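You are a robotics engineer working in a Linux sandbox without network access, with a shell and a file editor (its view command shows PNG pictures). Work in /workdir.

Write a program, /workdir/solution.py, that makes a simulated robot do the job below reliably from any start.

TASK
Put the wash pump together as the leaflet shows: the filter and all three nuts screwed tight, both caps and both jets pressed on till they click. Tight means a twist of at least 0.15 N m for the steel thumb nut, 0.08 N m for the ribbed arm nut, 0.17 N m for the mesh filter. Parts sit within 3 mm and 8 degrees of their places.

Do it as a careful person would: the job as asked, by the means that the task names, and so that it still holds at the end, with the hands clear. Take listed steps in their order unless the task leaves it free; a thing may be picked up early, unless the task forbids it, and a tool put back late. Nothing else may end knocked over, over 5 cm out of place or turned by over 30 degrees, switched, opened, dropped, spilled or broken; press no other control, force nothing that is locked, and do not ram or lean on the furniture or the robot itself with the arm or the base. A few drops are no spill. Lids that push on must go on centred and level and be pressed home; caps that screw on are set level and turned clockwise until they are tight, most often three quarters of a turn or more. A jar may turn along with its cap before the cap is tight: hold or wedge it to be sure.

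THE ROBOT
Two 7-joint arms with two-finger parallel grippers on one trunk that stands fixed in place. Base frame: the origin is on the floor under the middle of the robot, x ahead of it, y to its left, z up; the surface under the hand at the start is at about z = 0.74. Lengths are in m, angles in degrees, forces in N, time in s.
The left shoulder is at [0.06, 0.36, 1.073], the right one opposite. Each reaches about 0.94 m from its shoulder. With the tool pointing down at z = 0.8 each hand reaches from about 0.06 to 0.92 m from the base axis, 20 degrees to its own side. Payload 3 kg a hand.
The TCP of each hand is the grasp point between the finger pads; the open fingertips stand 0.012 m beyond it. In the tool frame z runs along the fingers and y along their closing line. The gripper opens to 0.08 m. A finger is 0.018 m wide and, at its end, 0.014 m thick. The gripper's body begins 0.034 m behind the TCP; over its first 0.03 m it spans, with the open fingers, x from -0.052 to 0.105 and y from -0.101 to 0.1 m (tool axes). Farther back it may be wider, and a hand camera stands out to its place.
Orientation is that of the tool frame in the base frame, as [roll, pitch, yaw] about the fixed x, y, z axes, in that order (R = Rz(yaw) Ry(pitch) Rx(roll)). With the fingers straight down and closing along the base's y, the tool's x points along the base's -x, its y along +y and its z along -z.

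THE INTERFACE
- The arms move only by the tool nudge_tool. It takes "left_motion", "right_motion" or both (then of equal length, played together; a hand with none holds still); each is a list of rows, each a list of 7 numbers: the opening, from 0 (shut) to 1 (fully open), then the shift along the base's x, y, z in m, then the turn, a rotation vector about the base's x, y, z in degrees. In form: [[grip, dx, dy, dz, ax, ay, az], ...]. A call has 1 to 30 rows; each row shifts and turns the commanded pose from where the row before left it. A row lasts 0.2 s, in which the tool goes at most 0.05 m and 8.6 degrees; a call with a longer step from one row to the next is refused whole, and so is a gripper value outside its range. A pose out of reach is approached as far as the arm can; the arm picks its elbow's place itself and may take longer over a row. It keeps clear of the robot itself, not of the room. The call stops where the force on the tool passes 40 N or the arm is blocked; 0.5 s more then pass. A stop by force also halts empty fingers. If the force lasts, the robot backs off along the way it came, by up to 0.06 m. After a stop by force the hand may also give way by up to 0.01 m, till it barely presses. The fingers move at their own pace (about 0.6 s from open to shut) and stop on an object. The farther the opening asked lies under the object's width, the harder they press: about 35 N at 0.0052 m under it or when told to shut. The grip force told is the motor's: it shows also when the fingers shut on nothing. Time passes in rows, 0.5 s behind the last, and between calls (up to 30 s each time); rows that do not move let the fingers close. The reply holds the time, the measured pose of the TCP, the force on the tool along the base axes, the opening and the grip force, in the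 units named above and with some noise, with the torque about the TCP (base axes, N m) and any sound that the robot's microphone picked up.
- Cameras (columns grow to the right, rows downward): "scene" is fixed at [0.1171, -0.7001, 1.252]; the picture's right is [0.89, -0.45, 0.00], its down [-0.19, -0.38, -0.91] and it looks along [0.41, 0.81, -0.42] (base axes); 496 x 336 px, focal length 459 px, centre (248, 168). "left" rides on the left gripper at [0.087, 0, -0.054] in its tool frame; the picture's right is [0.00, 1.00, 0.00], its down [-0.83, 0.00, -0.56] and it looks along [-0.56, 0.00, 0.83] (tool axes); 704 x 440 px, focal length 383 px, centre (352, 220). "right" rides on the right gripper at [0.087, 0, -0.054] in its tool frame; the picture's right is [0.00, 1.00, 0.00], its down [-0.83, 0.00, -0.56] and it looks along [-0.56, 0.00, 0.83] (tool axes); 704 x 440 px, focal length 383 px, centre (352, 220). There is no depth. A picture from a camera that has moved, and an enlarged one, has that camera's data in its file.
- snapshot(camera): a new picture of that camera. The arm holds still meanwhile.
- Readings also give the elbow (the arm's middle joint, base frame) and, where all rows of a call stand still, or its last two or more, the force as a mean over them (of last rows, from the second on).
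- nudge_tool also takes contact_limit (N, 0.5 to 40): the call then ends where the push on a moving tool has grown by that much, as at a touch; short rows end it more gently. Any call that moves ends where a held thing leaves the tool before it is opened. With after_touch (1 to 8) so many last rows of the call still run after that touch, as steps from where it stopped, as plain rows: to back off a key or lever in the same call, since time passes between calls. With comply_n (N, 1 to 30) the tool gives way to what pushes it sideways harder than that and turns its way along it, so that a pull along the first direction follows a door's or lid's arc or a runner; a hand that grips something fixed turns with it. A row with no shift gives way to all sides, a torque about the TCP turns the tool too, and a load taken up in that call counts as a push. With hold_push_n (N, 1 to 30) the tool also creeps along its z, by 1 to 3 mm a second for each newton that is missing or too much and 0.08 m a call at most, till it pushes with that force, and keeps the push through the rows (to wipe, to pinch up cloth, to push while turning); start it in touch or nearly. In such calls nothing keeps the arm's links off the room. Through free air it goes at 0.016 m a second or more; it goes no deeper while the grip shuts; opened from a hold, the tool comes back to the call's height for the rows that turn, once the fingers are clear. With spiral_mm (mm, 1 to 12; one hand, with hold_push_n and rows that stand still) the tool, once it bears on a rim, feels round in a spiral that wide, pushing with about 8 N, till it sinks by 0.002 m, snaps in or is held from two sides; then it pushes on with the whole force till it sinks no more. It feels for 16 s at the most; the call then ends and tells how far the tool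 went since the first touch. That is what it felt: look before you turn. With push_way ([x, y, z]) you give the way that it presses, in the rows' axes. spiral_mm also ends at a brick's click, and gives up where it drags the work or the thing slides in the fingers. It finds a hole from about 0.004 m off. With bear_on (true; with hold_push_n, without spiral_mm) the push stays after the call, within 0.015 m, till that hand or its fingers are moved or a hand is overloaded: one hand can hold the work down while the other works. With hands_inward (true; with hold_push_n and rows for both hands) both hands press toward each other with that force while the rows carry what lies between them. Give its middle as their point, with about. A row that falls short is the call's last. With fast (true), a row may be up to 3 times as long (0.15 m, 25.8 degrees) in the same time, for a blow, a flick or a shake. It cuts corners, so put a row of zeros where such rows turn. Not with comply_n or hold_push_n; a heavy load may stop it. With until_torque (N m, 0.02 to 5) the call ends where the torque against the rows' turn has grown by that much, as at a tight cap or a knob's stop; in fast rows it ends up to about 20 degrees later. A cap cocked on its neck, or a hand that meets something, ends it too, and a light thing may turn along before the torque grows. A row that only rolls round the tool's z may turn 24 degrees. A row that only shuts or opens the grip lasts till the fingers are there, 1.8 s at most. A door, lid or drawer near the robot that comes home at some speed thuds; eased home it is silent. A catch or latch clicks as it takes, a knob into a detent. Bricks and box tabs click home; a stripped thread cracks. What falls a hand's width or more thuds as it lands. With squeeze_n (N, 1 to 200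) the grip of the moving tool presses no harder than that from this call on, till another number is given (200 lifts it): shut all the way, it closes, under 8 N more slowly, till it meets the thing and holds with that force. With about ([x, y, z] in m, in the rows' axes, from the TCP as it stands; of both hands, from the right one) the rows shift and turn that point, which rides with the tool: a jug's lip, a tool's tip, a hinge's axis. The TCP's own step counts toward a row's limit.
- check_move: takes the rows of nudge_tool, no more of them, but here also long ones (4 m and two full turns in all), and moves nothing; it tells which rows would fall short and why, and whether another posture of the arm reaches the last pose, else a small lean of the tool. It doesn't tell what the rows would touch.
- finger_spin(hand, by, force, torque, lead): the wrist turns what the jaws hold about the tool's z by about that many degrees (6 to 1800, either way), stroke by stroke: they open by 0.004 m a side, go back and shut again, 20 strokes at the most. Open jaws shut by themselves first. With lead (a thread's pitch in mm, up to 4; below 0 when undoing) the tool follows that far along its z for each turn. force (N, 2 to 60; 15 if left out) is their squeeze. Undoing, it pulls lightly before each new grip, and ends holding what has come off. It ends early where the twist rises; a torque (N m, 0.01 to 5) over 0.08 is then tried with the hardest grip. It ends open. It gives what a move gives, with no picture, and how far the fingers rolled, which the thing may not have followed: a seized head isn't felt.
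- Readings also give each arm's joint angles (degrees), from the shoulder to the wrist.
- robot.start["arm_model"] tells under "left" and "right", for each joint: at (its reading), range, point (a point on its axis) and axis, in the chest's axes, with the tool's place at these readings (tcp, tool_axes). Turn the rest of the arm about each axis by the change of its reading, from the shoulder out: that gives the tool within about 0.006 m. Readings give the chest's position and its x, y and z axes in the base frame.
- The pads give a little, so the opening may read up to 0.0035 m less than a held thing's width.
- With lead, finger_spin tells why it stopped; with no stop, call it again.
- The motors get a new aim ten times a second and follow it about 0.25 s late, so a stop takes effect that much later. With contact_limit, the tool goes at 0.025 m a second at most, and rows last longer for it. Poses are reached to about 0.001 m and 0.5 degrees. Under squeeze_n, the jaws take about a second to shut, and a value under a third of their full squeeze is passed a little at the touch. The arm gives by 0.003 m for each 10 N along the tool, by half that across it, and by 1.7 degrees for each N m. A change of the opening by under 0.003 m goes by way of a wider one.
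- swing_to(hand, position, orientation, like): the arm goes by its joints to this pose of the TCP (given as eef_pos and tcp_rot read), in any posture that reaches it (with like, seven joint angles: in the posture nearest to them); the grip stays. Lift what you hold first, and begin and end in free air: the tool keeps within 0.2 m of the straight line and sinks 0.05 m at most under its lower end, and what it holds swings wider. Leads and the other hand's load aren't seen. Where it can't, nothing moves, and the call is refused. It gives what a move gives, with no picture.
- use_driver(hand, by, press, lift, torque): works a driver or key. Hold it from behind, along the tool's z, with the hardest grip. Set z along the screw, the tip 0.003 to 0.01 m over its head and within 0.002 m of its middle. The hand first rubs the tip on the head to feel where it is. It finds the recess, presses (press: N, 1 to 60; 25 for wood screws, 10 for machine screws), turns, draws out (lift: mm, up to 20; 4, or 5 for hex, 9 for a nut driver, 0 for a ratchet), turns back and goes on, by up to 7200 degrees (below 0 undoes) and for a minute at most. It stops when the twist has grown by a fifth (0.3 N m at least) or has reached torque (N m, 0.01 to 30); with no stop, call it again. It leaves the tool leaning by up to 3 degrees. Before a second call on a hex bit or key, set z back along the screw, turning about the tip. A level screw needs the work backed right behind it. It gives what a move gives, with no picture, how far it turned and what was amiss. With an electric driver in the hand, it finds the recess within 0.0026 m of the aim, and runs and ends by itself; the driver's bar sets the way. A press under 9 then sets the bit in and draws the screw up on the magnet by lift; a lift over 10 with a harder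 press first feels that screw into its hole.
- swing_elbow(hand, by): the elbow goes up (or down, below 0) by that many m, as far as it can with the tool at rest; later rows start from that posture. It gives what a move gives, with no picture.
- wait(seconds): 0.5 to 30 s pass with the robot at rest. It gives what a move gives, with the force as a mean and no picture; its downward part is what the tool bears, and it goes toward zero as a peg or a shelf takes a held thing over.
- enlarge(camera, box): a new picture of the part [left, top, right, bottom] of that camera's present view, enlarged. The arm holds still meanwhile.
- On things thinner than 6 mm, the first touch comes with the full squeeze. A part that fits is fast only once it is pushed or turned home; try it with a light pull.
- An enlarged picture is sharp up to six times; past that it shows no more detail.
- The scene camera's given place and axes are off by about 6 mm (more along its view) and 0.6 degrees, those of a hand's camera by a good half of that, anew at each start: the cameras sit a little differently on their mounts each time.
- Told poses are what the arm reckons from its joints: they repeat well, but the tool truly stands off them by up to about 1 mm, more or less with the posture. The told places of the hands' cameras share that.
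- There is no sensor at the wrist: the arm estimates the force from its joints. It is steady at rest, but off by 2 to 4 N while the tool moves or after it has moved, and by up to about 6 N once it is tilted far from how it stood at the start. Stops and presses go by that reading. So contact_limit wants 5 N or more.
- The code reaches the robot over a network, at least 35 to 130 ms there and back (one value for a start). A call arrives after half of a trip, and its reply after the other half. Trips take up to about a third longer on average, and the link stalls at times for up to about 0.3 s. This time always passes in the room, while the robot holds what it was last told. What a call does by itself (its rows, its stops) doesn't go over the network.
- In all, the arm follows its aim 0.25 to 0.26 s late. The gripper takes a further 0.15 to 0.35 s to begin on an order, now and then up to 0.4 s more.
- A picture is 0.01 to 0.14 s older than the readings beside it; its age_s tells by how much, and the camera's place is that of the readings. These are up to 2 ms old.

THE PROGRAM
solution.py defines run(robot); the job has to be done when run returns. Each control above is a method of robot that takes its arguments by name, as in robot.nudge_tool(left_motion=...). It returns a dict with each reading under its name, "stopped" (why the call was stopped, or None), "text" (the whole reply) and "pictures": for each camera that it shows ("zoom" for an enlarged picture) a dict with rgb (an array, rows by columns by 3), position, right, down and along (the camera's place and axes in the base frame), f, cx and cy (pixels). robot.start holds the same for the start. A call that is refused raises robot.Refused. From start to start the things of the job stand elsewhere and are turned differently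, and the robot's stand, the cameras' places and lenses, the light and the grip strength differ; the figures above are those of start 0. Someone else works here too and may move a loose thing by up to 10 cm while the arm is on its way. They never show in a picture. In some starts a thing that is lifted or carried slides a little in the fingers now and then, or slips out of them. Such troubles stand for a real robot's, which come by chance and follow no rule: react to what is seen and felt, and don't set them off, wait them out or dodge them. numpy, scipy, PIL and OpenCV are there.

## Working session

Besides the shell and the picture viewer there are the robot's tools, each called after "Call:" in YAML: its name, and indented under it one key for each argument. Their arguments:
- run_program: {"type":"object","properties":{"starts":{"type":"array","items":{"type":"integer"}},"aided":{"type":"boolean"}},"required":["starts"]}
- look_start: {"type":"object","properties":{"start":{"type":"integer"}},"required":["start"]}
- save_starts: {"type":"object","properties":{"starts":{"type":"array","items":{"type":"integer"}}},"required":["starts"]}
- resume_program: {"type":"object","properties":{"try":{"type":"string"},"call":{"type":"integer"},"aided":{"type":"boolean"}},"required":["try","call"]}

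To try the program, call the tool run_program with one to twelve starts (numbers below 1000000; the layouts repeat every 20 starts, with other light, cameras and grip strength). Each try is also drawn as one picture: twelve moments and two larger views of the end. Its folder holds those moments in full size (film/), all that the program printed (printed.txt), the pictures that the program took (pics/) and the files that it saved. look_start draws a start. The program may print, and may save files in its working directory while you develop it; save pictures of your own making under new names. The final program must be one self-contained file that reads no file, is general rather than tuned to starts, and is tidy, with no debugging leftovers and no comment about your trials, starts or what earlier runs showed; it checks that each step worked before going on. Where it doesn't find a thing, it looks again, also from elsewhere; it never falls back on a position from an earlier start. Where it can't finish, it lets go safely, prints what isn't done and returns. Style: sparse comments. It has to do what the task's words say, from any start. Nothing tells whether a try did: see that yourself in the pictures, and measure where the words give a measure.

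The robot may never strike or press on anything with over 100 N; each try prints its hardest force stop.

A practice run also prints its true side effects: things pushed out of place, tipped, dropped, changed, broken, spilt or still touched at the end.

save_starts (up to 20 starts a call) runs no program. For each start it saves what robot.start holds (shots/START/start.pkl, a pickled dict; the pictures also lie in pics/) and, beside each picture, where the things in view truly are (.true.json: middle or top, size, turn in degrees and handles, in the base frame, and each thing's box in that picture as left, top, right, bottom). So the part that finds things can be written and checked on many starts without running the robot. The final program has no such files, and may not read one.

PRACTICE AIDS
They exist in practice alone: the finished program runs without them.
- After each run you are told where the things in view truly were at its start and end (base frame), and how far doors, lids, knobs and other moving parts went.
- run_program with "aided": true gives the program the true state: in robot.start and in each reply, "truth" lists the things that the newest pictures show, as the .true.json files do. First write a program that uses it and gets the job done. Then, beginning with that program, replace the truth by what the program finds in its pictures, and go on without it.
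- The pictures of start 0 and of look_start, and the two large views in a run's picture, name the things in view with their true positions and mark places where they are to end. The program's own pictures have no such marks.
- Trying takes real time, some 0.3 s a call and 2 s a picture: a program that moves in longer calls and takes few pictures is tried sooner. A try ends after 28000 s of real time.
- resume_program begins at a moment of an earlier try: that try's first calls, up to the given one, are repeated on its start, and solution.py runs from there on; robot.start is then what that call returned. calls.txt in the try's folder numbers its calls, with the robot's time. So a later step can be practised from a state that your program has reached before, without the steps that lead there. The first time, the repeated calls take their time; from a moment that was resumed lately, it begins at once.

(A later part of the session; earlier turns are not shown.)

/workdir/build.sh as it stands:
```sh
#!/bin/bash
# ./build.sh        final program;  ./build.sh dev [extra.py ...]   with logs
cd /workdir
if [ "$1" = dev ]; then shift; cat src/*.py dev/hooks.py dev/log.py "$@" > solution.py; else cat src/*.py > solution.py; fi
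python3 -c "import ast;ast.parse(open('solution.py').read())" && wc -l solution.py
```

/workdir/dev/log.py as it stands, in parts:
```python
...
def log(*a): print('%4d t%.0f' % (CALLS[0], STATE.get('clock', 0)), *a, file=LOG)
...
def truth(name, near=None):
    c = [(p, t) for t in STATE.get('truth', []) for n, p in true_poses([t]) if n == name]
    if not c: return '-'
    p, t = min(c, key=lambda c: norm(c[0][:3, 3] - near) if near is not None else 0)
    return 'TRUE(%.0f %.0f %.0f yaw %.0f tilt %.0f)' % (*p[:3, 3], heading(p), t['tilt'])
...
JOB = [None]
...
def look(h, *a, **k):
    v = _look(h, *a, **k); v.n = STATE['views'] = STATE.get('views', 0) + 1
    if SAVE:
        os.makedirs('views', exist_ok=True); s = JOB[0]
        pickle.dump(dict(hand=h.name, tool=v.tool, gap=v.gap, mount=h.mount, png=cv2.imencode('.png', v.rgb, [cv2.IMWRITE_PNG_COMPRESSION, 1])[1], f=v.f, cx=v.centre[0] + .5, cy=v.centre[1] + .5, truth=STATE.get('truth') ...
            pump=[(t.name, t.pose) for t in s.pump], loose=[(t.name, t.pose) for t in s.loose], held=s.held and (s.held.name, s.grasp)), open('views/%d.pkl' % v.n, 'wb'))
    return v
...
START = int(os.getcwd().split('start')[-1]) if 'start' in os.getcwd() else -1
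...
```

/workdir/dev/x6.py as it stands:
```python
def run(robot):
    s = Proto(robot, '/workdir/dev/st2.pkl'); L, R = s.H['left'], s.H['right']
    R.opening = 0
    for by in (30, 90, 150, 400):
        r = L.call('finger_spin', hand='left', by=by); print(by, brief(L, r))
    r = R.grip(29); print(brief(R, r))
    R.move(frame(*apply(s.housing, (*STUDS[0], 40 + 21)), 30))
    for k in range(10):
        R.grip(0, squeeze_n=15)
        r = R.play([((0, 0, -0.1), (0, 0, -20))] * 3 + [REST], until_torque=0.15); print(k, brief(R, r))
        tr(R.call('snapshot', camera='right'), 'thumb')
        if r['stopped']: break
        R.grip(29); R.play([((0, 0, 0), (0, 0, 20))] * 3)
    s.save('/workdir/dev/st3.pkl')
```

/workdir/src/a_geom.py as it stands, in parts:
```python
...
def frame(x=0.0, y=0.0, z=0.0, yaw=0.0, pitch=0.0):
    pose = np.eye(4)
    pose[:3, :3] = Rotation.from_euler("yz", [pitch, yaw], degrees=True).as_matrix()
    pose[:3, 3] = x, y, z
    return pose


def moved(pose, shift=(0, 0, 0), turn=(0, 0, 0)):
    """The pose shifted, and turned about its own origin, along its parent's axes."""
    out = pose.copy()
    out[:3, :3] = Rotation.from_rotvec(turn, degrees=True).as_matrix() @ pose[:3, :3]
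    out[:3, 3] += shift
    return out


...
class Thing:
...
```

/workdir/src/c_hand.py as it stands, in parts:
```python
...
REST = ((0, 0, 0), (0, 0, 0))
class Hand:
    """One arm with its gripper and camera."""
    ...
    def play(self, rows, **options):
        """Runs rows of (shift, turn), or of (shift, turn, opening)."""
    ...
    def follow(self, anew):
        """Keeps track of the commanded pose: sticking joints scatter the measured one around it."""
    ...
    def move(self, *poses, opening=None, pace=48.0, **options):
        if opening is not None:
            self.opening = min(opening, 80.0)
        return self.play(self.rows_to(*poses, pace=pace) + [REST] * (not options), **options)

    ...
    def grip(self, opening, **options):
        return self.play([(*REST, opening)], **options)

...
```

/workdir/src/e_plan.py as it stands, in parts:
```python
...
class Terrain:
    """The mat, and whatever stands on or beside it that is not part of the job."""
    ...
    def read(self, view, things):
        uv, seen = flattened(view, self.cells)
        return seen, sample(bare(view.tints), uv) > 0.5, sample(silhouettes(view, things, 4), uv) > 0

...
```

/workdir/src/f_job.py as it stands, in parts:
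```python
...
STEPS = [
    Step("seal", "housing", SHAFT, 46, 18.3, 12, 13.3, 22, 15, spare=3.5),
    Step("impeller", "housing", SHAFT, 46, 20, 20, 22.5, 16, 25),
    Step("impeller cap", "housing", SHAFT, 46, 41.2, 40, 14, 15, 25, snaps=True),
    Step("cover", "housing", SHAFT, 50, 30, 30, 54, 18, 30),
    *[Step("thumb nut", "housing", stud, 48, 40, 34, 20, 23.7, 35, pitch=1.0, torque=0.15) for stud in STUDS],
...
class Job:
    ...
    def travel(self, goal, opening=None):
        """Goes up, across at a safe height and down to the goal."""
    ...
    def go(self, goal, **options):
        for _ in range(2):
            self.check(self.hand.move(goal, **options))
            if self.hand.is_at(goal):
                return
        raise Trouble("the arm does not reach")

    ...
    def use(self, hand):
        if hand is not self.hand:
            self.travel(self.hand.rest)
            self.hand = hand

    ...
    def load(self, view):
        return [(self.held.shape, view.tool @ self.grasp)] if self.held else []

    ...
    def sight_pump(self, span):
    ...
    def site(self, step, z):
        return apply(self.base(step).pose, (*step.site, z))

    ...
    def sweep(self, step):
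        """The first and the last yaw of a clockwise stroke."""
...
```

```bash
cd /workdir && n=$(grep -n 'insert arm nut' runs/029_start115/log.txt | head -1 | cut -d: -f1); sed -n "$n,\$p" runs/029_start115/log.txt | grep -v 'fit#' | cut -c1-215 | head -100
```

```text
 519 t798 insert arm nut
 520 t800     r nudge 4  (479.50 -240.30 882.70 | -0.14 -0.04 60.9) gap 29.2/15 [0.2, 1.9, 1.9] [-0.23, 0.16, -0.17]  
 521 t803     r nudge 13  (536.20 -42.80 887.30 | 0.22 0.00 153.7) gap 29.2/15 [-0.3, 1.4, 0.3] [-0.15, 0.11, -0.21]  
 523 t804     r nudge 2  (536.50 -42.40 876.50 | -0.22 0.22 153.6) gap 29.2/15 [-1.6, 1.7, 2.2] [-0.3, 0.02, -0.06]  
 524 t804 check_grasp
 525 t804   grasp (0.08 0.02 -15.83 | -0.00 0.10 -60.9) seen (0.08 0.02 -16.19 | 0.01 -0.18 -60.9)
 526 t806     r nudge 2  (537.20 -42.60 864.40 | -0.22 0.22 153.6) gap 29.2/15 [0.8, 1.6, 0.1] [-0.38, 0.13, -0.09]  
 527 t808     r nudge 3 {'contact_limit': 6} (536.80 -42.30 861.50 | -0.22 0.22 153.6) gap 29.2/14 [-0.4, 1.8, 1.3] [-0.26, -0.02, -0.12] stopped in row 3 (right hand): the force on the tool changed by as much as wa
 527 t808   depth 75.5
 528 t813     r nudge 25  (537.00 -42.40 860.80 | -0.22 -0.00 -25.9) gap 29.2/14 [-0.1, 1.1, -2.2] [-0.09, 0.12, -0.29]  
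 529 t814     r nudge 1  (536.70 -42.00 861.90 | -0.22 -0.00 -25.9) gap 35.2/0 [0.0, 1.0, 1.7] [-0.13, 0.03, -0.22]  
 529 t814 inspect arm nut
 530 t815     r nudge 2  (537.00 -42.30 902.10 | -0.22 -0.00 -25.9) gap 35.2/0 [1.0, 1.8, 0.6] [-0.37, 0.17, -0.39]  
 531 t816     r nudge 2  (536.90 -42.40 901.90 | -0.22 -0.00 -25.9) gap 35.2/0 [0.8, 1.0, 1.1] [-0.28, 0.18, -0.42]  
 533 t816   over 8.80
 533 t816 screw arm nut 
 534 t822     r nudge 25  (536.70 -42.10 894.90 | -0.33 -0.14 168.6) gap 35.2/0 [-0.4, 0.9, 1.9] [-0.26, 0.16, -0.25]  
 535 t824     r nudge 1 {'contact_limit': 15} (536.70 -42.10 861.10 | -0.43 -0.12 168.6) gap 35.2/0 [-0.2, 2.5, 1.8] [-0.33, 0.21, -0.21]  
 536 t830     r nudge 18 {'squeeze_n': 17} (537.10 -42.40 860.40 | -0.43 -0.12 168.6) gap 35.2/0 [0.4, 0.4, 0.6] [-0.32, 0.21, -0.27]  
 537 t834     r nudge 18 {'squeeze_n': 17} (536.80 -42.10 859.60 | -0.29 0.06 168.7) gap 35.2/0 [0.5, 0.3, 1.3] [-0.1, 0.07, -0.33]  
 538 t840     r nudge 18 {'squeeze_n': 17} (536.80 -42.10 859.20 | -0.10 0.02 168.6) gap 35.2/0 [-0.8, 1.6, 1.4] [-0.05, 0.03, -0.08]  
 539 t845     r nudge 18 {'squeeze_n': 17} (537.20 -42.70 858.40 | 0.08 -0.12 168.8) gap 35.2/0 [0.8, 0.4, 0.6] [-0.13, 0.33, -0.26]  
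 540 t850     r nudge 18 {'squeeze_n': 17} (536.50 -42.20 857.90 | -0.10 0.02 168.5) gap 35.2/0 [0.9, 2.9, 1.3] [-0.34, 0.21, -0.2]  
 541 t855     r nudge 18 {'squeeze_n': 17} (536.20 -42.10 857.40 | -0.31 -0.04 168.5) gap 35.2/0 [0.0, 1.8, 0.5] [-0.29, 0.16, -0.33]  
 542 t860     r nudge 18 {'squeeze_n': 17} (536.90 -42.30 856.10 | -0.20 0.04 168.7) gap 35.2/0 [0.8, 1.9, 0.9] [-0.2, 0.02, -0.4]  
 543 t866     r nudge 18 {'squeeze_n': 17} (536.80 -42.00 855.40 | -0.18 0.14 168.7) gap 35.2/0 [-0.4, 2.4, 1.2] [-0.26, 0.32, -0.18]  
 544 t872     r nudge 18 {'squeeze_n': 17} (537.10 -41.70 855.20 | -0.24 -0.16 168.5) gap 35.2/0 [-0.6, 1.7, 0.2] [-0.27, 0.22, -0.29]  
 545 t876     r nudge 18 {'squeeze_n': 17} (537.10 -42.10 855.40 | -0.27 0.16 168.5) gap 35.2/0 [-0.4, 2.0, 1.0] [-0.26, 0.06, -0.17]  
 546 t882     r nudge 18 {'squeeze_n': 17} (537.00 -41.70 855.30 | -0.12 -0.08 168.8) gap 35.2/0 [0.4, 1.8, 0.5] [-0.23, 0.23, -0.21]  
 547 t884     r nudge 1 {'squeeze_n': 17} (536.80 -41.50 855.40 | -0.02 -0.10 168.7) gap 29.2/13 [1.2, 4.3, 2.8] [-0.15, -0.01, -0.33]  
 548 t887     r nudge 14 {'until_torque': 0.16} (536.90 -41.80 855.90 | 0.11 -0.09 3.2) gap 29.2/12 [-2.0, 0.8, 3.4] [-0.12, -0.04, -0.37]  
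 549 t890     r nudge 9  (536.60 -42.40 854.90 | 0.00 -0.00 169.2) gap 35.2/0 [-0.4, 1.4, 0.5] [-0.14, 0.13, -0.22]  
 550 t891     r nudge 2  (536.20 -42.90 855.00 | 0.00 -0.00 168.6) gap 35.2/0 [-0.7, 1.2, 0.8] [-0.07, 0.01, -0.24]  
 551 t892     r nudge 1 {'squeeze_n': 17} (536.10 -42.30 855.20 | 0.00 -0.00 168.6) gap 29.2/13 [0.1, 2.1, 1.2] [-0.21, 0.07, -0.21]  
 552 t896     r nudge 14 {'until_torque': 0.16} (536.20 -42.40 855.40 | 0.10 0.01 3.6) gap 29.2/13 [-0.6, 2.2, 2.6] [-0.32, 0.28, -0.31]  
 553 t899     r nudge 9  (536.30 -42.70 855.50 | 0.00 -0.00 168.7) gap 35.2/0 [0.1, 0.2, 2.1] [-0.18, 0.38, -0.27]  
 554 t900     r nudge 2  (536.30 -42.70 855.40 | 0.10 -0.02 168.5) gap 35.2/0 [0.1, 1.4, 2.0] [-0.3, 0.35, -0.22]  
 555 t901     r nudge 1 {'squeeze_n': 17} (536.40 -42.30 854.40 | 0.10 -0.02 168.5) gap 29.2/13 [-0.9, 0.8, -0.2] [-0.11, 0.08, -0.25]  
 556 t905     r nudge 14 {'until_torque': 0.16} (536.50 -42.00 855.20 | 0.01 -0.10 3.4) gap 29.6/13 [-1.9, 2.5, 4.3] [-0.06, 0.16, -0.22]  
 557 t908     r nudge 9  (535.90 -42.90 854.80 | -0.00 0.00 168.8) gap 35.2/0 [0.2, 1.6, 1.0] [-0.27, 0.12, -0.3]  
 558 t909     r nudge 2  (535.80 -42.80 854.80 | -0.00 0.00 168.7) gap 35.2/0 [0.1, 1.3, 1.0] [-0.14, 0.18, -0.28]  
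 559 t910     r nudge 1 {'squeeze_n': 17} (535.90 -42.20 855.10 | -0.00 0.00 168.7) gap 29.2/13 [-0.3, 2.3, 1.2] [-0.24, 0.13, -0.16]  
 560 t914     r nudge 14 {'until_torque': 0.16} (536.30 -42.20 855.40 | 0.09 0.11 3.6) gap 29.6/14 [1.4, 1.3, 1.3] [-0.15, 0.26, -0.18]  
 561 t917     r nudge 9  (536.50 -42.20 854.90 | -0.22 -0.06 168.6) gap 35.6/0 [0.6, 1.8, 1.7] [-0.07, 0.23, -0.15]  
 562 t918     r nudge 2  (536.60 -42.10 854.80 | -0.22 -0.06 168.4) gap 35.6/0 [0.2, 1.6, 1.8] [-0.13, 0.17, -0.23]  
 563 t920     r nudge 1 {'squeeze_n': 17} (536.60 -42.10 854.90 | -0.22 -0.06 168.4) gap 29.2/13 [0.1, 2.1, 1.9] [-0.2, 0.16, -0.21]  
 564 t924     r nudge 14 {'until_torque': 0.16} (536.10 -42.70 855.30 | -0.00 -0.00 3.5) gap 29.6/14 [0.6, 1.8, 1.8] [-0.06, 0.08, -0.2]  
 565 t927     r nudge 9  (536.70 -42.30 855.00 | -0.08 0.12 168.8) gap 35.2/0 [-0.1, 2.0, 1.5] [-0.05, 0.15, -0.24]  
 566 t928     r nudge 2  (536.70 -42.30 855.00 | -0.08 0.12 168.6) gap 35.2/0 [0.3, 2.1, 1.5] [-0.02, 0.08, -0.15]  
 567 t930     r nudge 1 {'squeeze_n': 17} (536.80 -42.80 855.00 | 0.18 -0.14 168.6) gap 29.2/12 [-0.1, 2.8, 1.9] [-0.28, 0.06, -0.21]  
 568 t933     r nudge 14 {'until_torque': 0.16} (536.90 -42.50 855.30 | -0.23 -0.16 79.9) gap 29.2/12 [1.3, 0.7, 0.9] [0.0, 0.13, -0.14] stopped in row 8 (right hand): the torque grew by the amount asked; the comman
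 569 t936     r nudge 6  (536.60 -41.70 855.80 | -0.04 -0.20 169.0) gap 35.2/0 [1.2, 0.5, 0.8] [-0.06, 0.28, -0.26]  
 570 t937     r nudge 2  (536.20 -42.70 854.80 | -0.04 -0.20 168.8) gap 35.2/0 [0.2, 1.4, 0.7] [-0.08, 0.42, -0.24]  
 571 t938     r nudge 1 {'squeeze_n': 17} (536.20 -42.70 854.90 | -0.04 -0.20 168.8) gap 29.2/12 [0.2, 1.7, 0.8] [-0.19, 0.31, -0.3]  
 572 t942     r nudge 14 {'until_torque': 0.16} (536.00 -42.90 855.50 | -0.10 -0.01 3.8) gap 29.6/14 [-2.7, -1.3, 3.3] [-0.44, 0.11, -0.1]  
 573 t945     r nudge 9  (536.40 -42.40 855.20 | 0.10 -0.02 169.0) gap 35.2/0 [-0.1, 2.8, -0.2] [-0.23, 0.08, -0.06]  
 574 t946     r nudge 2  (536.40 -42.50 855.10 | 0.10 -0.02 168.8) gap 35.2/0 [0.1, 3.4, 0.4] [-0.26, 0.11, -0.07]  
 574 t946   tight False TRUE(533 -77 740 yaw -93 tilt 0)
 574 t946 inspect arm nut
 575 t947     r nudge 2  (536.10 -42.50 900.50 | 0.10 -0.02 168.7) gap 35.2/0 [-0.4, 2.1, 0.9] [-0.28, 0.08, -0.24]  
 576 t948     r nudge 2  (536.70 -41.80 901.70 | 0.10 -0.02 168.8) gap 35.2/0 [0.5, 0.5, 1.2] [-0.1, 0.25, -0.2]  
 578 t948   over -0.16
 578 t948 screw arm nut 
 579 t951     r nudge 3  (535.50 -43.80 851.50 | 0.10 -0.02 168.8) gap 35.2/0 [0.1, 2.0, 1.4] [-0.19, 0.18, -0.04]  
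 580 t953     r nudge 1 {'squeeze_n': 17} (535.90 -42.90 851.90 | -0.27 0.16 168.7) gap 28.8/14 [2.0, 4.1, 1.3] [-0.32, 0.22, 0.0]  
 581 t954     r nudge 15 {'until_torque': 0.16} (535.70 -42.80 851.80 | -0.27 0.16 167.9) gap 28.8/14 [0.4, 2.8, 1.1] [-0.16, 0.13, -0.21] stopped in row 2 (right hand): the torque grew by the amount asked; the comm
 582 t955     r nudge 3  (535.80 -42.90 851.80 | -0.27 0.16 168.7) gap 36.0/0 [0.0, 0.7, 1.4] [-0.21, 0.14, -0.26]  
 583 t956     r nudge 2  (535.70 -42.90 851.80 | -0.27 0.16 168.7) gap 36.0/0 [0.8, 0.8, 1.6] [-0.24, 0.31, -0.25]  
 584 t958     r nudge 1 {'squeeze_n': 17} (535.50 -42.80 851.80 | 0.20 -0.04 168.7) gap 28.8/14 [0.5, 2.0, 0.8] [-0.36, 0.17, -0.3]  
 585 t963     r nudge 15 {'until_torque': 0.16} (535.40 -43.00 852.50 | 0.10 -0.00 -1.2) gap 29.6/14 [-2.5, 1.9, 2.0] [-0.24, -0.07, -0.02]  
 586 t966     r nudge 10  (535.30 -43.30 852.20 | 0.14 -0.33 168.9) gap 35.6/0 [0.7, 2.5, 0.9] [-0.22, 0.09, -0.1]  
 587 t967     r nudge 2  (535.40 -43.30 852.10 | 0.14 -0.33 168.7) gap 35.6/0 [0.7, 2.8, 1.3] [-0.23, 0.02, -0.09]  
 588 t969     r nudge 1 {'squeeze_n': 17} (535.60 -43.00 852.10 | -0.18 0.14 168.7) gap 29.2/14 [-1.1, 1.6, 0.0] [-0.14, 0.0, -0.3]  
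 589 t974     r nudge 15 {'until_torque': 0.16} (535.20 -43.00 852.40 | 0.10 -0.20 -1.1) gap 29.6/13 [0.2, 1.2, 1.7] [-0.16, 0.25, -0.01]  
 590 t976     r nudge 10  (535.30 -43.40 851.70 | -0.33 -0.14 168.6) gap 35.6/0 [0.4, 2.5, 0.3] [-0.13, 0.38, -0.19]  
 591 t977     r nudge 2  (535.30 -43.30 851.60 | -0.33 -0.14 168.5) gap 35.6/0 [-0.8, 2.3, -0.1] [-0.11, 0.31, -0.16]  
 592 t979     r nudge 1 {'squeeze_n': 17} (535.80 -43.30 851.70 | -0.04 0.31 168.4) gap 29.2/16 [-0.6, 1.7, 0.5] [-0.11, 0.31, -0.22]  
 593 t982     r nudge 15 {'until_torque': 0.16} (535.70 -43.70 852.10 | 0.07 -0.12 74.1) gap 28.8/11 [0.9, 2.7, 1.3] [-0.22, 0.22, -0.14] stopped in row 9 (right hand): the torque grew by the amount asked; the comma
 594 t984     r nudge 6  (535.30 -43.60 852.00 | -0.08 0.12 169.0) gap 36.0/0 [0.1, 2.1, 0.0] [-0.04, 0.24, -0.31]  
 595 t985     r nudge 2  (535.30 -43.60 852.20 | 0.02 0.10 168.8) gap 36.0/0 [0.2, 2.0, 0.3] [-0.16, 0.08, -0.29]  
 596 t987     r nudge 1 {'squeeze_n': 17} (535.30 -43.60 852.20 | 0.02 0.10 168.8) gap 29.2/14 [-0.3, 2.5, 0.2] [-0.21, 0.06, -0.3]  
 597 t988     r nudge 15 {'until_torque': 0.16} (535.20 -43.60 852.40 | 0.08 0.18 156.8) gap 29.6/13 [-0.7, 2.7, -0.5] [-0.18, 0.1, -0.13] stopped in row 3 (right hand): the torque grew by the amount asked; the comm
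 598 t990     r nudge 3  (535.30 -43.30 852.50 | 0.14 0.15 137.2) gap 29.2/12 [0.0, 2.6, 1.7] [-0.45, 0.07, -0.05]  
 599 t991     r nudge 1  (535.30 -43.30 852.50 | 0.14 0.15 137.2) gap 35.2/0 [-0.7, 2.2, 0.6] [-0.44, -0.02, -0.2]  
 599 t991   tight True TRUE(531 -78 740 yaw -96 tilt 0)
 599 t991 inspect arm nut
 600 t992     r nudge 3  (535.10 -43.40 901.10 | 0.14 0.15 137.2) gap 35.2/0 [-0.6, 1.9, 1.7] [-0.24, 0.13, -0.44]  
 601 t993     r nudge 2  (535.10 -43.50 901.00 | 0.14 0.15 137.2) gap 35.2/0 [0.1, 2.0, 2.0] [-0.25, 0.21, -0.44]  
 603 t993   over -0.51
 603 t993 ok   arm nut r over -0.5 call 603 t993 real 1601
 604 t995     r nudge 4  (535.90 -43.50 1043.80 | 0.07 0.07 137.1) gap 35.2/0 [0.8, 2.0, 0.8] [-0.12, 0.14, -0.29]  
 605 t1000     r nudge 18  (379.10 -501.10 1061.00 | 0.20 0.10 0.2) gap 35.2/0 [0.4, 0.9, 2.3] [-0.36, 0.23, -0.05]  
 605 t1000 pick jet jet
 606 t1004     l nudge 16  (352.20 -147.80 855.80 | 0.05 0.19 -105.3) gap 28.0/0 [-2.1, -3.8, 0.4] [0.3, -0.19, 0.02]  
 608 t1006     l nudge 3  (352.50 -147.10 785.20 | -0.24 -0.14 -105.0) gap 28.0/0 [-0.9, -1.8, 2.4] [0.03, 0.04, 0.02]  
 610 t1008     l nudge 1 {'contact_limit': 10} (353.50 -147.20 754.60 | -0.22 -0.04 -105.0) gap 28.0/0 [-2.8, -2.9, 1.3] [0.11, -0.25, -0.08]  
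 612 t1009     l nudge 1 {'squeeze_n': 35} (353.40 -147.30 754.70 | -0.25 -0.14 -105.1) gap 15.2/23 [-3.2, -3.4, 0.3] [0.16, -0.31, -0.1]  
 613 t1009   grasp (0.19 0.00 -14.78 | -0.20 0.20 105.1) seen (0.19 0.00 -14.62 | -0.20 0.18 105.1)
 613 t1009 insert jet
 614 t1011     l nudge 4  (353.20 -147.60 885.90 | -0.22 -0.04 -105.0) gap 15.2/23 [-2.2, -4.4, -0.5] [0.34, -0.24, 0.14]  
```

```bash
cd /workdir && for s in 107 109 110 111 112 113 114 115; do echo "$s: thumb $(grep "1 {'squeeze_n': 35}" runs/029_start$s/log.txt | grep -o 'gap 2[23].[0-9]/[0-9]*' | cut -d/ -f2 | tr '\n' ' ') arm $(grep "1 {'squeeze_n': 17}" runs/029_start$s/log.txt | grep -o 'gap 2[89].[0-9]/[0-9]*' | cut -d/ -f2 | tr '\n' ' ') filt $(grep "1 {'squeeze_n': 16}" runs/029_start$s/log.txt | grep -o 'gap 5[0-9].[0-9]/[0-9]*' | cut -d/ -f2 | tr '\n' ' ')"; done; for s in 107 109 110 111 112 113 114 115; do echo == $s; grep -E "until_torque|screw" runs/029_start$s/log.txt | sed -E 's/.*screw (.*)/\n\1:/; s/.*\| [-0-9.]+ [-0-9.]+ ([-0-9.]+)\).*(stopped in row [0-9]+).*/\2/; s/.*nudge ([0-9]+).*/full\1/; s/stopped in row /s/' | tr '\n' ' '; echo; done; grep -h -o "heard:[^']*" runs/029_start*/log.txt | sort | uniq -c
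```

```text
107: thumb 28 28 27 28 28 27 28 28 28 28 28 28  arm 16 15 15 16  filt 15 14 17 
109: thumb 22 22 22 22 22 22 23 22 22 22 22 22 22 22 22 22  arm 16 15 15  filt 13 13 13 
110: thumb 34 33 34 33 33 35 33 34 33 33 34 33 34  arm 15 14 14 14  filt 15 15 15 
111: thumb 32 33 32 32 32 33 32 33 31 33 32 32  arm 15 15 15  filt 16 15 15 
112: thumb 33 33 33 32 31 34 33 34 33 34 34 33 34 33 34 33 34  arm 16 16 17  filt 14 13 13 
113: thumb 23 23 23 23 23 23 23 23 23 24 24 23 23 23 23  arm 14 13 13  filt 14 13 14 
114: thumb 38 39 38 38 38 38 38 38 38 38 39 38 38  arm 14 15 14  filt 14 15 14 
115: thumb 23 23 23 23 23 23 23 23 23 24 23 23 23 23 23 23 23 23 23 23 23 23 23 23 23 23 23 23  arm 15 13 13 13 13 13 12 12 14 14 14 16 14  filt 14 13 16 
== 107
 thumb nut : full7 full7 s7 s3  thumb nut : full7 full7 full7 full7 s4 s2  filter : s5 s2  arm nut : s5 s5 s2 
== 109
 thumb nut : full7 full7 full7 s3 s4  thumb nut : full7 full7 full7 full7 full7 s3 full7 s5 s2  filter : s5 s3  arm nut : s2 s3 
== 110
 thumb nut : full7 full7 s3 s2  thumb nut : full7 full7 full7 full7 full7 s2 s2  filter : s4 s2  arm nut : s2 s4 s2 
== 111
 thumb nut : full7 full7 s3 s3  thumb nut : full7 full7 full7 full7 s7 s3  filter : s5 s2  arm nut : s2 s2 
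== 112
 thumb nut : full6 full6 s6 s6 full6 full6 full6 s6 s2  thumb nut : full7 full7 full7 full7 s7 s2  filter : s5 s2  arm nut : s2 s3 
== 113
 thumb nut : full7 full7 full7 full7 s3 s2  thumb nut : full6 full6 full6 full6 full6 s2 s2  filter : s5 s2  arm nut : s3 s3 
== 114
 thumb nut : full7 full7 full7 full7 s3 s3  thumb nut : full7 full7 full7 s4 s3  filter : s5 s3  arm nut : s3 s3 
== 115
 thumb nut : full7 full7 full7 full7 full7 full7 full7 full7 full7 full7 full7 full7  thumb nut : full7 full7 full7 full7 full7 s7 full7 s7 full7  thumb nut : full7 full7 full7 s3 s3  filter : s5 s3  arm nut : full14 full14 full14 full14 full14 s8 full14  arm nut : s2 full15 full15 s9 s3 
     32 heard: snap
      1 heard: thud
```

```bash
cd /workdir && n=$(grep -n 'screw thumb nut' runs/029_start115/log.txt | head -1 | cut -d: -f1); sed -n "$((n-3)),\$p" runs/029_start115/log.txt | grep -E "until_torque|1 \{'squeeze|fit#.*thumb|over|tight|ok " | sed -E "s/\{'until_torque': 0.18\}/UT/; s/\{'squeeze_n': 35\}/SQ/; s/ \(right hand.*//; s/ \(left hand.*//" | cut -c1-170 | head -75
```

```text
 161 t211     fit#150 v63 thumb nut (581.91 -32.98 778.84 | -0.11 -0.43 -82.5) 0.81  TRUE(581 -32 780 yaw 145 tilt 0)
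 161 t211     fit#151 v63 thumb nut (581.89 -32.97 778.88 | -0.10 -0.44 -82.5) 0.81  TRUE(581 -32 780 yaw 145 tilt 0)
 161 t211   over 5.30
 185 t298     r nudge 1 SQ (580.40 -33.20 797.10 | 0.18 0.24 52.0) gap 23.2/23 [-1.2, 2.8, 1.4] [-0.23, 0.07, -0.22]  
 186 t300     r nudge 7 UT (580.40 -32.40 797.00 | 0.05 0.09 -28.4) gap 23.2/23 [-3.2, 1.0, 1.6] [-0.11, 0.1, -0.29]  
 189 t305     r nudge 1 SQ (581.90 -33.10 796.00 | 0.14 0.02 52.2) gap 22.8/23 [-1.7, 3.4, 1.2] [-0.24, 0.12, -0.18]  
 190 t308     r nudge 7 UT (581.90 -33.10 795.80 | 0.00 -0.00 -28.1) gap 22.8/23 [-0.7, 1.1, 2.2] [-0.1, 0.01, -0.31]  
 193 t312     r nudge 1 SQ (582.60 -32.80 796.50 | -0.08 0.06 52.0) gap 22.8/23 [-1.2, 2.2, 1.8] [-0.11, 0.06, 0.0]  
 194 t314     r nudge 7 UT (582.60 -33.60 796.30 | -0.23 -0.22 -28.2) gap 22.8/23 [2.9, 0.8, 2.2] [-0.42, 0.1, 0.01]  
 197 t319     r nudge 1 SQ (582.30 -33.00 796.70 | 0.08 -0.06 52.2) gap 23.2/23 [-0.2, 1.4, 0.6] [-0.08, 0.09, -0.23]  
 198 t321     r nudge 7 UT (582.20 -33.40 796.50 | -0.18 -0.13 -28.2) gap 23.2/23 [2.8, -0.5, 1.4] [-0.1, 0.05, -0.17]  
 201 t325     r nudge 1 SQ (582.00 -33.00 796.80 | -0.08 0.06 52.1) gap 22.8/23 [0.5, 1.1, -1.5] [-0.09, 0.02, -0.22]  
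 202 t327     r nudge 7 UT (582.00 -33.20 796.60 | 0.05 0.09 -27.9) gap 22.8/23 [-0.4, 0.0, 2.2] [-0.19, 0.17, -0.21]  
 205 t331     r nudge 1 SQ (581.80 -32.80 796.50 | 0.32 -0.25 52.2) gap 22.8/23 [-1.0, 1.8, 1.4] [-0.29, 0.26, -0.14]  
 206 t334     r nudge 7 UT (582.10 -33.10 796.70 | -0.09 -0.18 -27.9) gap 23.2/23 [-0.7, 0.7, 2.0] [-0.18, -0.07, -0.36]  
 209 t338     r nudge 1 SQ (581.90 -32.80 796.60 | -0.02 0.14 51.8) gap 23.2/23 [-0.6, 1.4, 1.0] [-0.24, 0.2, -0.24]  
 210 t341     r nudge 7 UT (581.70 -32.80 797.00 | -0.14 -0.27 -27.7) gap 23.2/23 [-1.4, 2.0, 0.6] [-0.34, -0.17, 0.13]  
 213 t345     r nudge 1 SQ (581.90 -33.00 796.50 | 0.14 0.02 51.7) gap 23.2/23 [0.5, 2.6, 0.9] [-0.34, 0.08, -0.36]  
 214 t348     r nudge 7 UT (582.00 -33.00 797.00 | -0.05 -0.09 -27.8) gap 23.2/23 [-0.5, -0.6, 3.7] [-0.05, 0.07, -0.25]  
 217 t352     r nudge 1 SQ (581.70 -33.30 796.40 | -0.08 0.06 51.8) gap 23.2/24 [1.8, 1.4, 2.2] [-0.17, 0.03, -0.13]  
 218 t354     r nudge 7 UT (581.70 -32.80 796.70 | -0.09 -0.18 -27.7) gap 23.2/23 [0.8, 1.5, 1.0] [-0.33, 0.31, -0.16]  
 221 t359     r nudge 1 SQ (582.10 -32.90 796.20 | -0.08 0.06 52.1) gap 23.2/23 [-0.4, 1.5, 1.2] [-0.05, -0.14, -0.12]  
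 222 t361     r nudge 7 UT (581.70 -32.80 796.70 | 0.09 0.18 -27.8) gap 23.2/23 [0.2, 1.7, 1.7] [-0.4, 0.28, -0.04]  
 225 t365     r nudge 1 SQ (582.00 -33.20 797.30 | -0.14 -0.02 51.8) gap 23.2/23 [-1.9, 1.6, 1.4] [-0.22, -0.18, -0.25]  
 226 t368     r nudge 7 UT (581.60 -32.80 797.10 | -0.09 -0.18 -27.9) gap 23.2/23 [-0.5, 1.1, 1.6] [-0.46, -0.07, -0.16]  
 229 t372     r nudge 1 SQ (582.30 -32.90 795.90 | 0.14 0.02 51.9) gap 23.2/23 [0.3, 1.1, 0.9] [-0.1, 0.06, -0.31]  
 230 t375     r nudge 7 UT (581.80 -32.70 796.20 | 0.00 -0.00 -27.9) gap 23.2/23 [-0.8, 2.7, 0.3] [-0.26, -0.01, -0.02]  
 232 t378   tight False TRUE(542 -77 740 yaw -78 tilt 0)
 236 t380     fit#153 v65 thumb nut (582.41 -32.65 773.19 | 0.07 -0.46 -82.7) 0.79  TRUE(582 -32 774 yaw 177 tilt 0)
 236 t380     fit#154 v65 thumb nut (582.37 -32.68 773.26 | 0.09 -0.43 -82.7) 0.81  TRUE(582 -32 774 yaw 177 tilt 0)
 236 t380     fit#155 v65 thumb nut (582.38 -32.69 773.27 | 0.07 -0.46 -82.7) 0.81  TRUE(582 -32 774 yaw 177 tilt 0)
 236 t380     fit#156 v65 thumb nut (582.70 -32.84 781.38 | 0.02 0.13 -82.7) 0.12  TRUE(582 -32 774 yaw 177 tilt 0)
 236 t380     fit#157 v65 thumb nut (582.37 -32.50 782.26 | -0.20 -0.25 -82.7) 0.26  TRUE(582 -32 774 yaw 177 tilt 0)
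 236 t380   over -0.17
 238 t382     r nudge 1 SQ (582.40 -32.40 793.30 | -0.24 0.19 51.9) gap 23.2/23 [-0.9, 2.8, 3.0] [-0.31, -0.03, -0.31]  
 239 t385     r nudge 7 UT (582.60 -33.00 793.70 | 0.00 -0.00 -27.6) gap 23.2/23 [-1.0, 1.1, -0.3] [-0.38, 0.06, -0.22]  
 242 t390     r nudge 1 SQ (582.50 -32.70 793.50 | -0.22 0.04 52.0) gap 23.2/23 [-1.0, 3.8, 1.5] [-0.46, 0.08, -0.06]  
 243 t392     r nudge 7 UT (582.40 -33.00 793.60 | -0.05 -0.09 -27.7) gap 23.2/22 [-1.1, 1.0, 1.6] [-0.31, 0.08, -0.19]  
 246 t396     r nudge 1 SQ (582.50 -32.70 793.50 | -0.16 0.12 52.0) gap 23.2/23 [-1.0, 2.7, 2.2] [-0.49, -0.06, -0.45]  
 247 t398     r nudge 7 UT (582.30 -32.90 793.50 | -0.09 -0.18 -27.6) gap 23.2/23 [-0.6, -0.3, 0.1] [0.02, 0.13, -0.02]  
 250 t402     r nudge 1 SQ (582.40 -32.40 793.30 | 0.12 0.16 52.2) gap 23.2/23 [-3.3, 3.1, 2.1] [-0.31, -0.24, -0.3]  
 251 t404     r nudge 7 UT (583.00 -33.00 793.70 | 0.09 0.18 -28.1) gap 23.2/23 [0.5, 2.3, 0.9] [-0.32, 0.25, -0.1]  
 254 t408     r nudge 1 SQ (582.80 -32.60 793.70 | -0.14 -0.02 52.2) gap 23.2/23 [1.4, 2.4, -0.6] [-0.18, 0.39, -0.27]  
 255 t411     r nudge 7 UT (582.70 -32.90 793.70 | -0.18 -0.13 -27.5) gap 23.2/22 [0.0, 0.4, 1.5] [-0.05, 0.06, 0.07]  
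 258 t415     r nudge 1 SQ (582.60 -32.60 793.60 | 0.12 0.16 51.6) gap 23.2/23 [-2.1, 2.0, 2.8] [-0.17, 0.09, -0.11]  
 259 t418     r nudge 7 UT (582.10 -32.80 793.40 | -0.13 -0.05 -26.4) gap 22.8/23 [-0.8, 1.1, 1.0] [-0.2, 0.01, -0.34] stopped in row 7
 262 t422     r nudge 1 SQ (582.70 -32.70 793.20 | 0.10 0.30 52.3) gap 23.2/23 [-1.9, 3.5, 1.7] [0.0, 0.19, -0.26]  
 263 t424     r nudge 7 UT (582.60 -33.40 793.60 | 0.05 0.09 -27.7) gap 23.2/23 [1.2, 1.7, 1.5] [-0.17, 0.15, -0.19]  
 266 t428     r nudge 1 SQ (582.50 -33.30 793.80 | 0.20 0.10 52.0) gap 23.2/23 [-1.9, 0.6, 4.1] [-0.19, 0.09, -0.13]  
 267 t431     r nudge 7 UT (582.50 -33.30 793.80 | -0.05 -0.09 -28.0) gap 23.2/24 [0.2, 3.1, 2.1] [-0.56, 0.16, 0.04] stopped in row 7
 270 t435     r nudge 1 SQ (582.70 -33.20 793.90 | 0.06 0.08 52.2) gap 23.2/23 [-1.2, 0.4, 1.9] [-0.15, 0.11, -0.08]  
 271 t438     r nudge 7 UT (582.20 -33.20 793.90 | -0.14 -0.27 -27.6) gap 23.2/23 [0.0, 0.6, 1.6] [-0.21, 0.08, -0.15]  
 273 t441   tight True TRUE(543 -77 740 yaw -78 tilt 0)
 277 t444     fit#159 v67 thumb nut (583.17 -32.76 773.37 | 0.13 -0.42 -83.0) 0.81  TRUE(582 -33 774 yaw 173 tilt 0)
 277 t444     fit#160 v67 thumb nut (583.15 -32.78 773.40 | 0.12 -0.43 -83.0) 0.81  TRUE(582 -33 774 yaw 173 tilt 0)
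 277 t444     fit#161 v67 thumb nut (583.11 -32.84 773.56 | -0.22 -0.33 -83.0) 0.63  TRUE(582 -33 774 yaw 173 tilt 0)
 277 t444     fit#162 v67 thumb nut (583.44 -32.97 781.80 | 0.03 0.22 -83.0) 0.13  TRUE(582 -33 774 yaw 173 tilt 0)
 277 t444     fit#163 v67 thumb nut (583.02 -32.80 782.92 | -0.04 -0.11 -83.0) 0.27  TRUE(582 -33 774 yaw 173 tilt 0)
 277 t444   over -0.21
 277 t444 ok   thumb nut r over -0.2 call 277 t444 real 647
 281 t453     fit#164 v68 thumb nut (359.55 -46.53 739.49 | 0.00 -0.00 -0.0) 0.94  TRUE(360 -46 740 yaw 116 tilt 0)
 283 t454     fit#165 v69 thumb nut (359.86 -46.42 739.81 | -0.01 0.00 -0.0) 0.82  TRUE(360 -46 740 yaw 116 tilt 0)
 285 t456     fit#166 v70 thumb nut (359.69 -46.61 739.72 | -0.01 -0.00 -0.0) 0.69  TRUE(360 -46 740 yaw 116 tilt 0)
 286 t457     l nudge 1 SQ (359.90 -46.60 759.80 | -0.26 -0.37 -98.5) gap 23.2/23 [-1.7, -5.3, -1.1] [0.47, -0.19, 0.02]  
 287 t457     fit#167 v71 thumb nut (-0.03 -0.11 -20.11 | -0.39 0.05 98.5) 0.72 (359.92 -46.65 739.68 | -0.15 0.02 -0.0) TRUE(360 -46 740 yaw 116 tilt 0)
 293 t462     fit#170 v74 thumb nut (-0.02 -0.11 -20.11 | -0.39 -0.02 98.5) 0.69 (488.79 -52.41 802.39 | -0.03 -0.13 -40.4) TRUE(489 -52 803 yaw 76 tilt 0)
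 293 t462     fit#171 v74 thumb nut (-0.02 -0.11 -20.12 | -0.39 -0.00 98.5) 0.70 (488.79 -52.41 802.38 | -0.02 -0.14 -40.4) TRUE(489 -52 803 yaw 76 tilt 0)
 293 t462     fit#172 v74 thumb nut (-0.03 -0.16 -24.40 | -0.40 0.06 98.5) 0.10 (488.78 -52.39 798.10 | 0.03 -0.18 -40.4) TRUE(489 -52 803 yaw 76 tilt 0)
 293 t462     fit#173 v74 thumb nut (-0.02 -0.11 -20.10 | -0.39 -0.03 98.5) 0.70 (488.79 -52.41 802.40 | -0.03 -0.12 -40.4) TRUE(489 -52 803 yaw 76 tilt 0)
 301 t472     fit#175 v76 thumb nut (488.68 -52.09 770.99 | 0.00 0.08 -100.6) 0.18  TRUE(489 -53 780 yaw 16 tilt 0)
 301 t472     fit#176 v76 thumb nut (488.38 -52.48 779.42 | 0.31 0.08 -100.6) 0.81  TRUE(489 -53 780 yaw 16 tilt 0)
 301 t472     fit#177 v76 thumb nut (488.41 -52.50 779.46 | 0.28 0.09 -100.6) 0.80  TRUE(489 -53 780 yaw 16 tilt 0)
 301 t472     fit#178 v76 thumb nut (488.47 -52.55 779.51 | 0.21 0.04 -100.6) 0.77  TRUE(489 -53 780 yaw 16 tilt 0)
 301 t472     fit#179 v76 thumb nut (488.47 -52.54 779.53 | 0.24 0.08 -100.6) 0.77  TRUE(489 -53 780 yaw 16 tilt 0)
 301 t472   over 5.95
```

```bash
cd /workdir && ls runs/029_start115/state_* runs/029_start114/state_* runs/029_start111/state_* | tr '\n' ' '; grep -l state_ dev/*.py; cat > dev/res.py <<'E'

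# ======== restore a Job from a state file
def restore(robot, path):
    d = pickle.load(open(path, 'rb'))
    s = Job(robot); JOB[0] = s
    s.todo = STEPS[len(STEPS) - d['todo']:]
    s.pump = [Thing(*t) for t in d['pump']]; s.loose = [Thing(*t) for t in d['loose']]
    s.terrain = Terrain.__new__(Terrain); s.terrain.__dict__.update(d['terrain'])
    for h, m in zip(s.hands, d['mounts']):
        h.mount, h.calibrated = m, True; h.follow(True)
    s.hand = [h for h in s.hands if h.name == d['hand']][0]; s.stale = False
    return s
E
cat > dev/z1.py <<'E'

def roll(by, pace):
    count = int(np.ceil(abs(by) / pace))
    return [(REST[0], (0, 0, by / count))] * count
def nutyaw(s, step):
    s.hand.look()
    return truth(step.name, s.site(step, step.home))
def run(robot):
    try:
        if START == 111:
            h = Hand(robot, 'left', dict(robot.start)); h.follow(True)
            for k in range(4):
                r = h.grip(0, squeeze_n=15); print(r['stopped'], h.gap, r['text'][:600] if r['stopped'] else '')
                h.grip(34)
            h.move(moved(h.aim, (0, 0, 60)))
            for n in (35, 200):
                h.grip(0, squeeze_n=n); print(n, h.readings['left_grip_force']); h.grip(20)
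        if START == 115:
            s = restore(robot, '/workdir/runs/029_start115/state_277.pkl'); step = STEPS[4]
            for h in s.hands:
                s.use(h); first, last = s.sweep(step)
                at = frame(*s.site(step, step.home + step.hold), first)
                s.travel(moved(at, (0, 0, 40)), 30); s.sight_pump(5)
                at = frame(*s.site(step, step.home + step.hold), first)
                s.travel(at, 30)
                for gap, sq in ((30, 35), (0, 35), (0, 200)):
                    out = []
                    for ut in (0.1, 0.13, 0.16, 0.19, 0.22):
                        res = ''
                        for k in range(3):
                            h.grip(gap, squeeze_n=sq); g = h.readings[h.name + '_grip_force']
                            r = h.play(roll(-60, 12), until_torque=ut)
                            res += r['stopped'][15] if r['stopped'] else '-'
                            h.play([(*REST, 30), *roll(first - h.yaw + 0.01, 24), REST]); s.go(at)
                        out.append('%.2f:%s' % (ut, res))
                    print(h.name, gap, sq, g, out, nutyaw(s, step))
        if START == 114:
            s = restore(robot, '/workdir/runs/029_start114/state_528.pkl'); step = STEPS[12]; h = s.hand
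            first, last = s.sweep(step)
            at = frame(*s.site(step, step.home + step.hold), first)
            s.travel(at, 36); print(nutyaw(s, step), truth('housing'))
            for sq in (17, 20, 24, 28, 32, 200):
                out = []
                for ut in (0.16, 0.2, 0.25, 0.3, 0.35, 0.4, 0.5):
                    h.grip(0, squeeze_n=sq); g = h.readings[h.name + '_grip_force']
                    r = h.play(roll(-48, 12), until_torque=ut)
                    out.append('%.2f:%s %s' % (ut, r['stopped'][15] if r['stopped'] else '-', ''.join(re.findall('heard.*', r['text']))))
                    h.play([(*REST, 36), *roll(first - h.yaw + 0.01, 24), REST]); s.go(at)
                    if not r['stopped']: break
                print(sq, g, out, nutyaw(s, step), truth('housing'))
                s.go(moved(at, (0, 0, 40))); s.sight_pump(4); at = frame(*s.site(step, step.home + step.hold), first); s.travel(at, 36)
    except Exception:
        log(traceback.format_exc()); print(traceback.format_exc()[-600:])
E
./build.sh dev dev/res.py dev/z1.py
```

```text
runs/029_start111/state_117.pkl runs/029_start111/state_146.pkl runs/029_start111/state_183.pkl runs/029_start111/state_255.pkl runs/029_start111/state_332.pkl runs/029_start111/state_355.pkl runs/029_start111/state_388.pkl runs/029_start111/state_424.pkl runs/029_start111/state_445.pkl runs/029_start111/state_469.pkl runs/029_start111/state_493.pkl runs/029_start111/state_541.pkl runs/029_start111/state_574.pkl runs/029_start111/state_600.pkl runs/029_start111/state_93.pkl runs/029_start114/state_146.pkl runs/029_start114/state_169.pkl runs/029_start114/state_246.pkl runs/029_start114/state_321.pkl runs/029_start114/state_344.pkl runs/029_start114/state_371.pkl runs/029_start114/state_409.pkl runs/029_start114/state_433.pkl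 runs/029_start114/state_456.pkl runs/029_start114/state_479.pkl runs/029_start114/state_528.pkl runs/029_start114/state_553.pkl runs/029_start114/state_580.pkl runs/029_start114/state_64.pkl runs/029_start114/state_93.pkl runs/029_start115/state_115.pkl runs/029_start115/state_137.pkl runs/029_start115/state_277.pkl runs/029_start115/state_352.pkl runs/029_start115/state_375.pkl runs/029_start115/state_406.pkl runs/029_start115/state_442.pkl runs/029_start115/state_463.pkl runs/029_start115/state_486.pkl runs/029_start115/state_510.pkl runs/029_start115/state_603.pkl runs/029_start115/state_63.pkl runs/029_start115/state_641.pkl runs/029_start115/state_667.pkl runs/029_start115/state_87.pkl dev/log.py
1777 solution.py
```

Call:
resume_program:
  try: "029_start111"
  call: 49
  aided: true

```text
start 111: the program ran to its end; ended at 99 s after 13 calls; force stops 1, the hardest at 40 N; side effects: none; picture: runs/030_start111/film.png
truly, at the start (base frame, m): pump housing middle [0.633, -0.111, 0.764], turned -88.0 degrees; shaft seal middle [0.412, 0.038, 0.744], turned -121.0 degrees; pump impeller middle [0.394, -0.193, 0.75], turned -76.0 degrees; pump cover middle [0.703, 0.111, 0.778], turned -73.0 degrees; thrust ring middle [0.694, 0.233, 0.745], turned -142.0 degrees; spare spray arm middle [0.428, -0.066, 0.749], turned 150.0 degrees; drain valve middle [0.614, 0.017, 0.757], turned -6.0 degrees; coarse strainer middle [0.524, -0.357, 0.759], turned 175.0 degrees; impeller cap middle [0.481, 0.195, 0.745], turned -43.0 degrees; steel thumb nut middle [0.482, 0.057, 0.749], turned -163.0 degrees; steel thumb nut middle [0.397, -0.287, 0.749], turned -63.0 degrees; ribbed arm nut middle [0.51, -0.234, 0.748], turned -66.0 degrees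; spray jet middle [0.451, -0.248, 0.746], turned 14.0 degrees; spray jet middle [0.725, -0.296, 0.746], turned -114.0 degrees; valve cap middle [0.847, -0.289, 0.752], turned -173.0 degrees; mesh filter middle [0.63, -0.266, 0.763], turned -70.0 degrees
truly, at the end (base frame, m): pump housing middle [0.633, -0.111, 0.764], turned -88.0 degrees; shaft seal middle [0.412, 0.038, 0.744], turned -123.0 degrees; pump impeller middle [0.394, -0.193, 0.75], turned -76.0 degrees; pump cover middle [0.703, 0.111, 0.778], turned -73.0 degrees; thrust ring middle [0.694, 0.233, 0.745], turned -142.0 degrees; spare spray arm middle [0.428, -0.066, 0.749], turned 150.0 degrees; drain valve middle [0.614, 0.017, 0.757], turned -6.0 degrees; coarse strainer middle [0.524, -0.357, 0.759], turned 175.0 degrees; steel thumb nut middle [0.482, 0.057, 0.749], turned -163.0 degrees; steel thumb nut middle [0.397, -0.287, 0.749], turned -63.0 degrees; ribbed arm nut middle [0.51, -0.234, 0.748], turned -66.0 degrees; spray jet middle [0.451, -0.248, 0.746], turned 14.0 degrees; spray jet middle [0.725, -0.296, 0.746], turned -114.0 degrees; valve cap middle [0.847, -0.289, 0.752], turned -173.0 degrees; mesh filter middle [0.63, -0.266, 0.763], turned -70.0 degrees; red cartridge middle [0.52, 0.26, 0.763], turned -90.0 degrees
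stopped in row 1 (left hand): the force on the tool passed its limit at 40 N (the readings are from after the stop); the commanded pose is now the measured one 25.4 clock: 82.0
left_eef_pos: [0.4117, 0.0378, 0.7528]
left_tcp_rot: [-180.0, 0.2, 92.6]
left_ft_force: [2.7, -0.6, 1.0]
left_mean force: [1.11, 0.7, 4.55]
left_ft_torque: [-0.01, 0.13, 0.15]
left_finger_gap: 0.0254
left_grip_force: 1.2
left_joint angles: [9.3, 32.2, 26.2, 136.0, -44.1, 19.5, -13.2]
left_elbow: [0.282, 0.2871, 1.301]
right_eef_pos: [0.3805, -0.4998, 1.0601]
right_tcp_rot: [-179.9, 0.3, -179.6]
right_ft_force: [0.7, 0.1, 1.4]
right_mean force: [0.92, -0.25, 0.69]
right_ft_torque: [0.06, 0.0, -0.04]
right_finger_gap: 0.08
right_grip_force: 0.0
right_joint angles: [-56.2, -40.8, 30.3
None 21.5 
None 21.5 
None 21.5 
35 32.0
200 32.0
```

```bash
cd /workdir && python3 - <<'E'
s=open('dev/z1.py').read()
a=s.index("            for k in range(4):\n                r = h.grip(0, squeeze_n=15)"); b=s.index("        if START == 115")
s=s[:a]+'''            for k in range(10):
                r = h.play([((0, 0, -0.4), REST[1]), REST, REST, REST]); print(np.round(h.position, 1), r['left_mean force'], r['stopped'])
                if r['left_mean force'][2] > 12: break
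            h.move(moved(h.aim, (0, 0, 30)))
'''+s[b:]
open('dev/z1.py','w').write(s)
E
./build.sh dev dev/res.py dev/z1.py
```

```text
1775 solution.py
```

Call:
resume_program:
  try: "029_start111"
  call: 49
  aided: true

```text
start 111: the program ran to its end; ended at 93 s after 9 calls; force stops 0; side effects: none; picture: runs/031_start111/film.png
truly, at the start (base frame, m): pump housing middle [0.633, -0.111, 0.764], turned -88.0 degrees; shaft seal middle [0.412, 0.038, 0.744], turned -121.0 degrees; pump impeller middle [0.394, -0.193, 0.75], turned -76.0 degrees; pump cover middle [0.703, 0.111, 0.778], turned -73.0 degrees; thrust ring middle [0.694, 0.233, 0.745], turned -142.0 degrees; spare spray arm middle [0.428, -0.066, 0.749], turned 150.0 degrees; drain valve middle [0.614, 0.017, 0.757], turned -6.0 degrees; coarse strainer middle [0.524, -0.357, 0.759], turned 175.0 degrees; impeller cap middle [0.481, 0.195, 0.745], turned -43.0 degrees; steel thumb nut middle [0.482, 0.057, 0.749], turned -163.0 degrees; steel thumb nut middle [0.397, -0.287, 0.749], turned -63.0 degrees; ribbed arm nut middle [0.51, -0.234, 0.748], turned -66.0 degrees; spray jet middle [0.451, -0.248, 0.746], turned 14.0 degrees; spray jet middle [0.725, -0.296, 0.746], turned -114.0 degrees; valve cap middle [0.847, -0.289, 0.752], turned -173.0 degrees; mesh filter middle [0.63, -0.266, 0.763], turned -70.0 degrees
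truly, at the end (base frame, m): pump housing middle [0.633, -0.111, 0.764], turned -88.0 degrees; shaft seal middle [0.412, 0.038, 0.744], turned -121.0 degrees; pump impeller middle [0.394, -0.193, 0.75], turned -76.0 degrees; spare spray arm middle [0.428, -0.066, 0.749], turned 150.0 degrees; coarse strainer middle [0.524, -0.357, 0.759], turned 175.0 degrees; steel thumb nut middle [0.482, 0.057, 0.749], turned -163.0 degrees; steel thumb nut middle [0.397, -0.287, 0.749], turned -63.0 degrees; ribbed arm nut middle [0.51, -0.234, 0.748], turned -66.0 degrees; spray jet middle [0.451, -0.248, 0.746], turned 14.0 degrees; spray jet middle [0.725, -0.296, 0.746], turned -114.0 degrees; valve cap middle [0.847, -0.289, 0.752], turned -173.0 degrees; mesh filter middle [0.63, -0.266, 0.763], turned -70.0 degrees; acrylic knob middle [0.605, 0.29, 0.751], turned -90.0 degrees; soap pump middle [0.72, -0.595, 0.808], turned -90.0 degrees; pump collar middle [0.645, -0.65, 0.748], turned -90.0 degrees
[412.7  37.4 752.7] [1.54, 0.22, 4.22] None
[412.7  37.4 752.7] [1.56, 0.09, 4.13] None
[412.7  37.4 752.7] [0.57, 0.45, 7.08] None
[412.7  37.4 752.7] [0.5, 0.37, 7.08] None
[412.7  37.4 752.7] [-0.14, 1.01, 9.52] None
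[412.7  37.4 752.7] [-0.24, 1.26, 9.88] None
[412.7  37.4 752.7] [-0.28, 1.25, 9.92] None
[412.7  37.4 752.7] [-0.73, 1.88, 12.68] None
```

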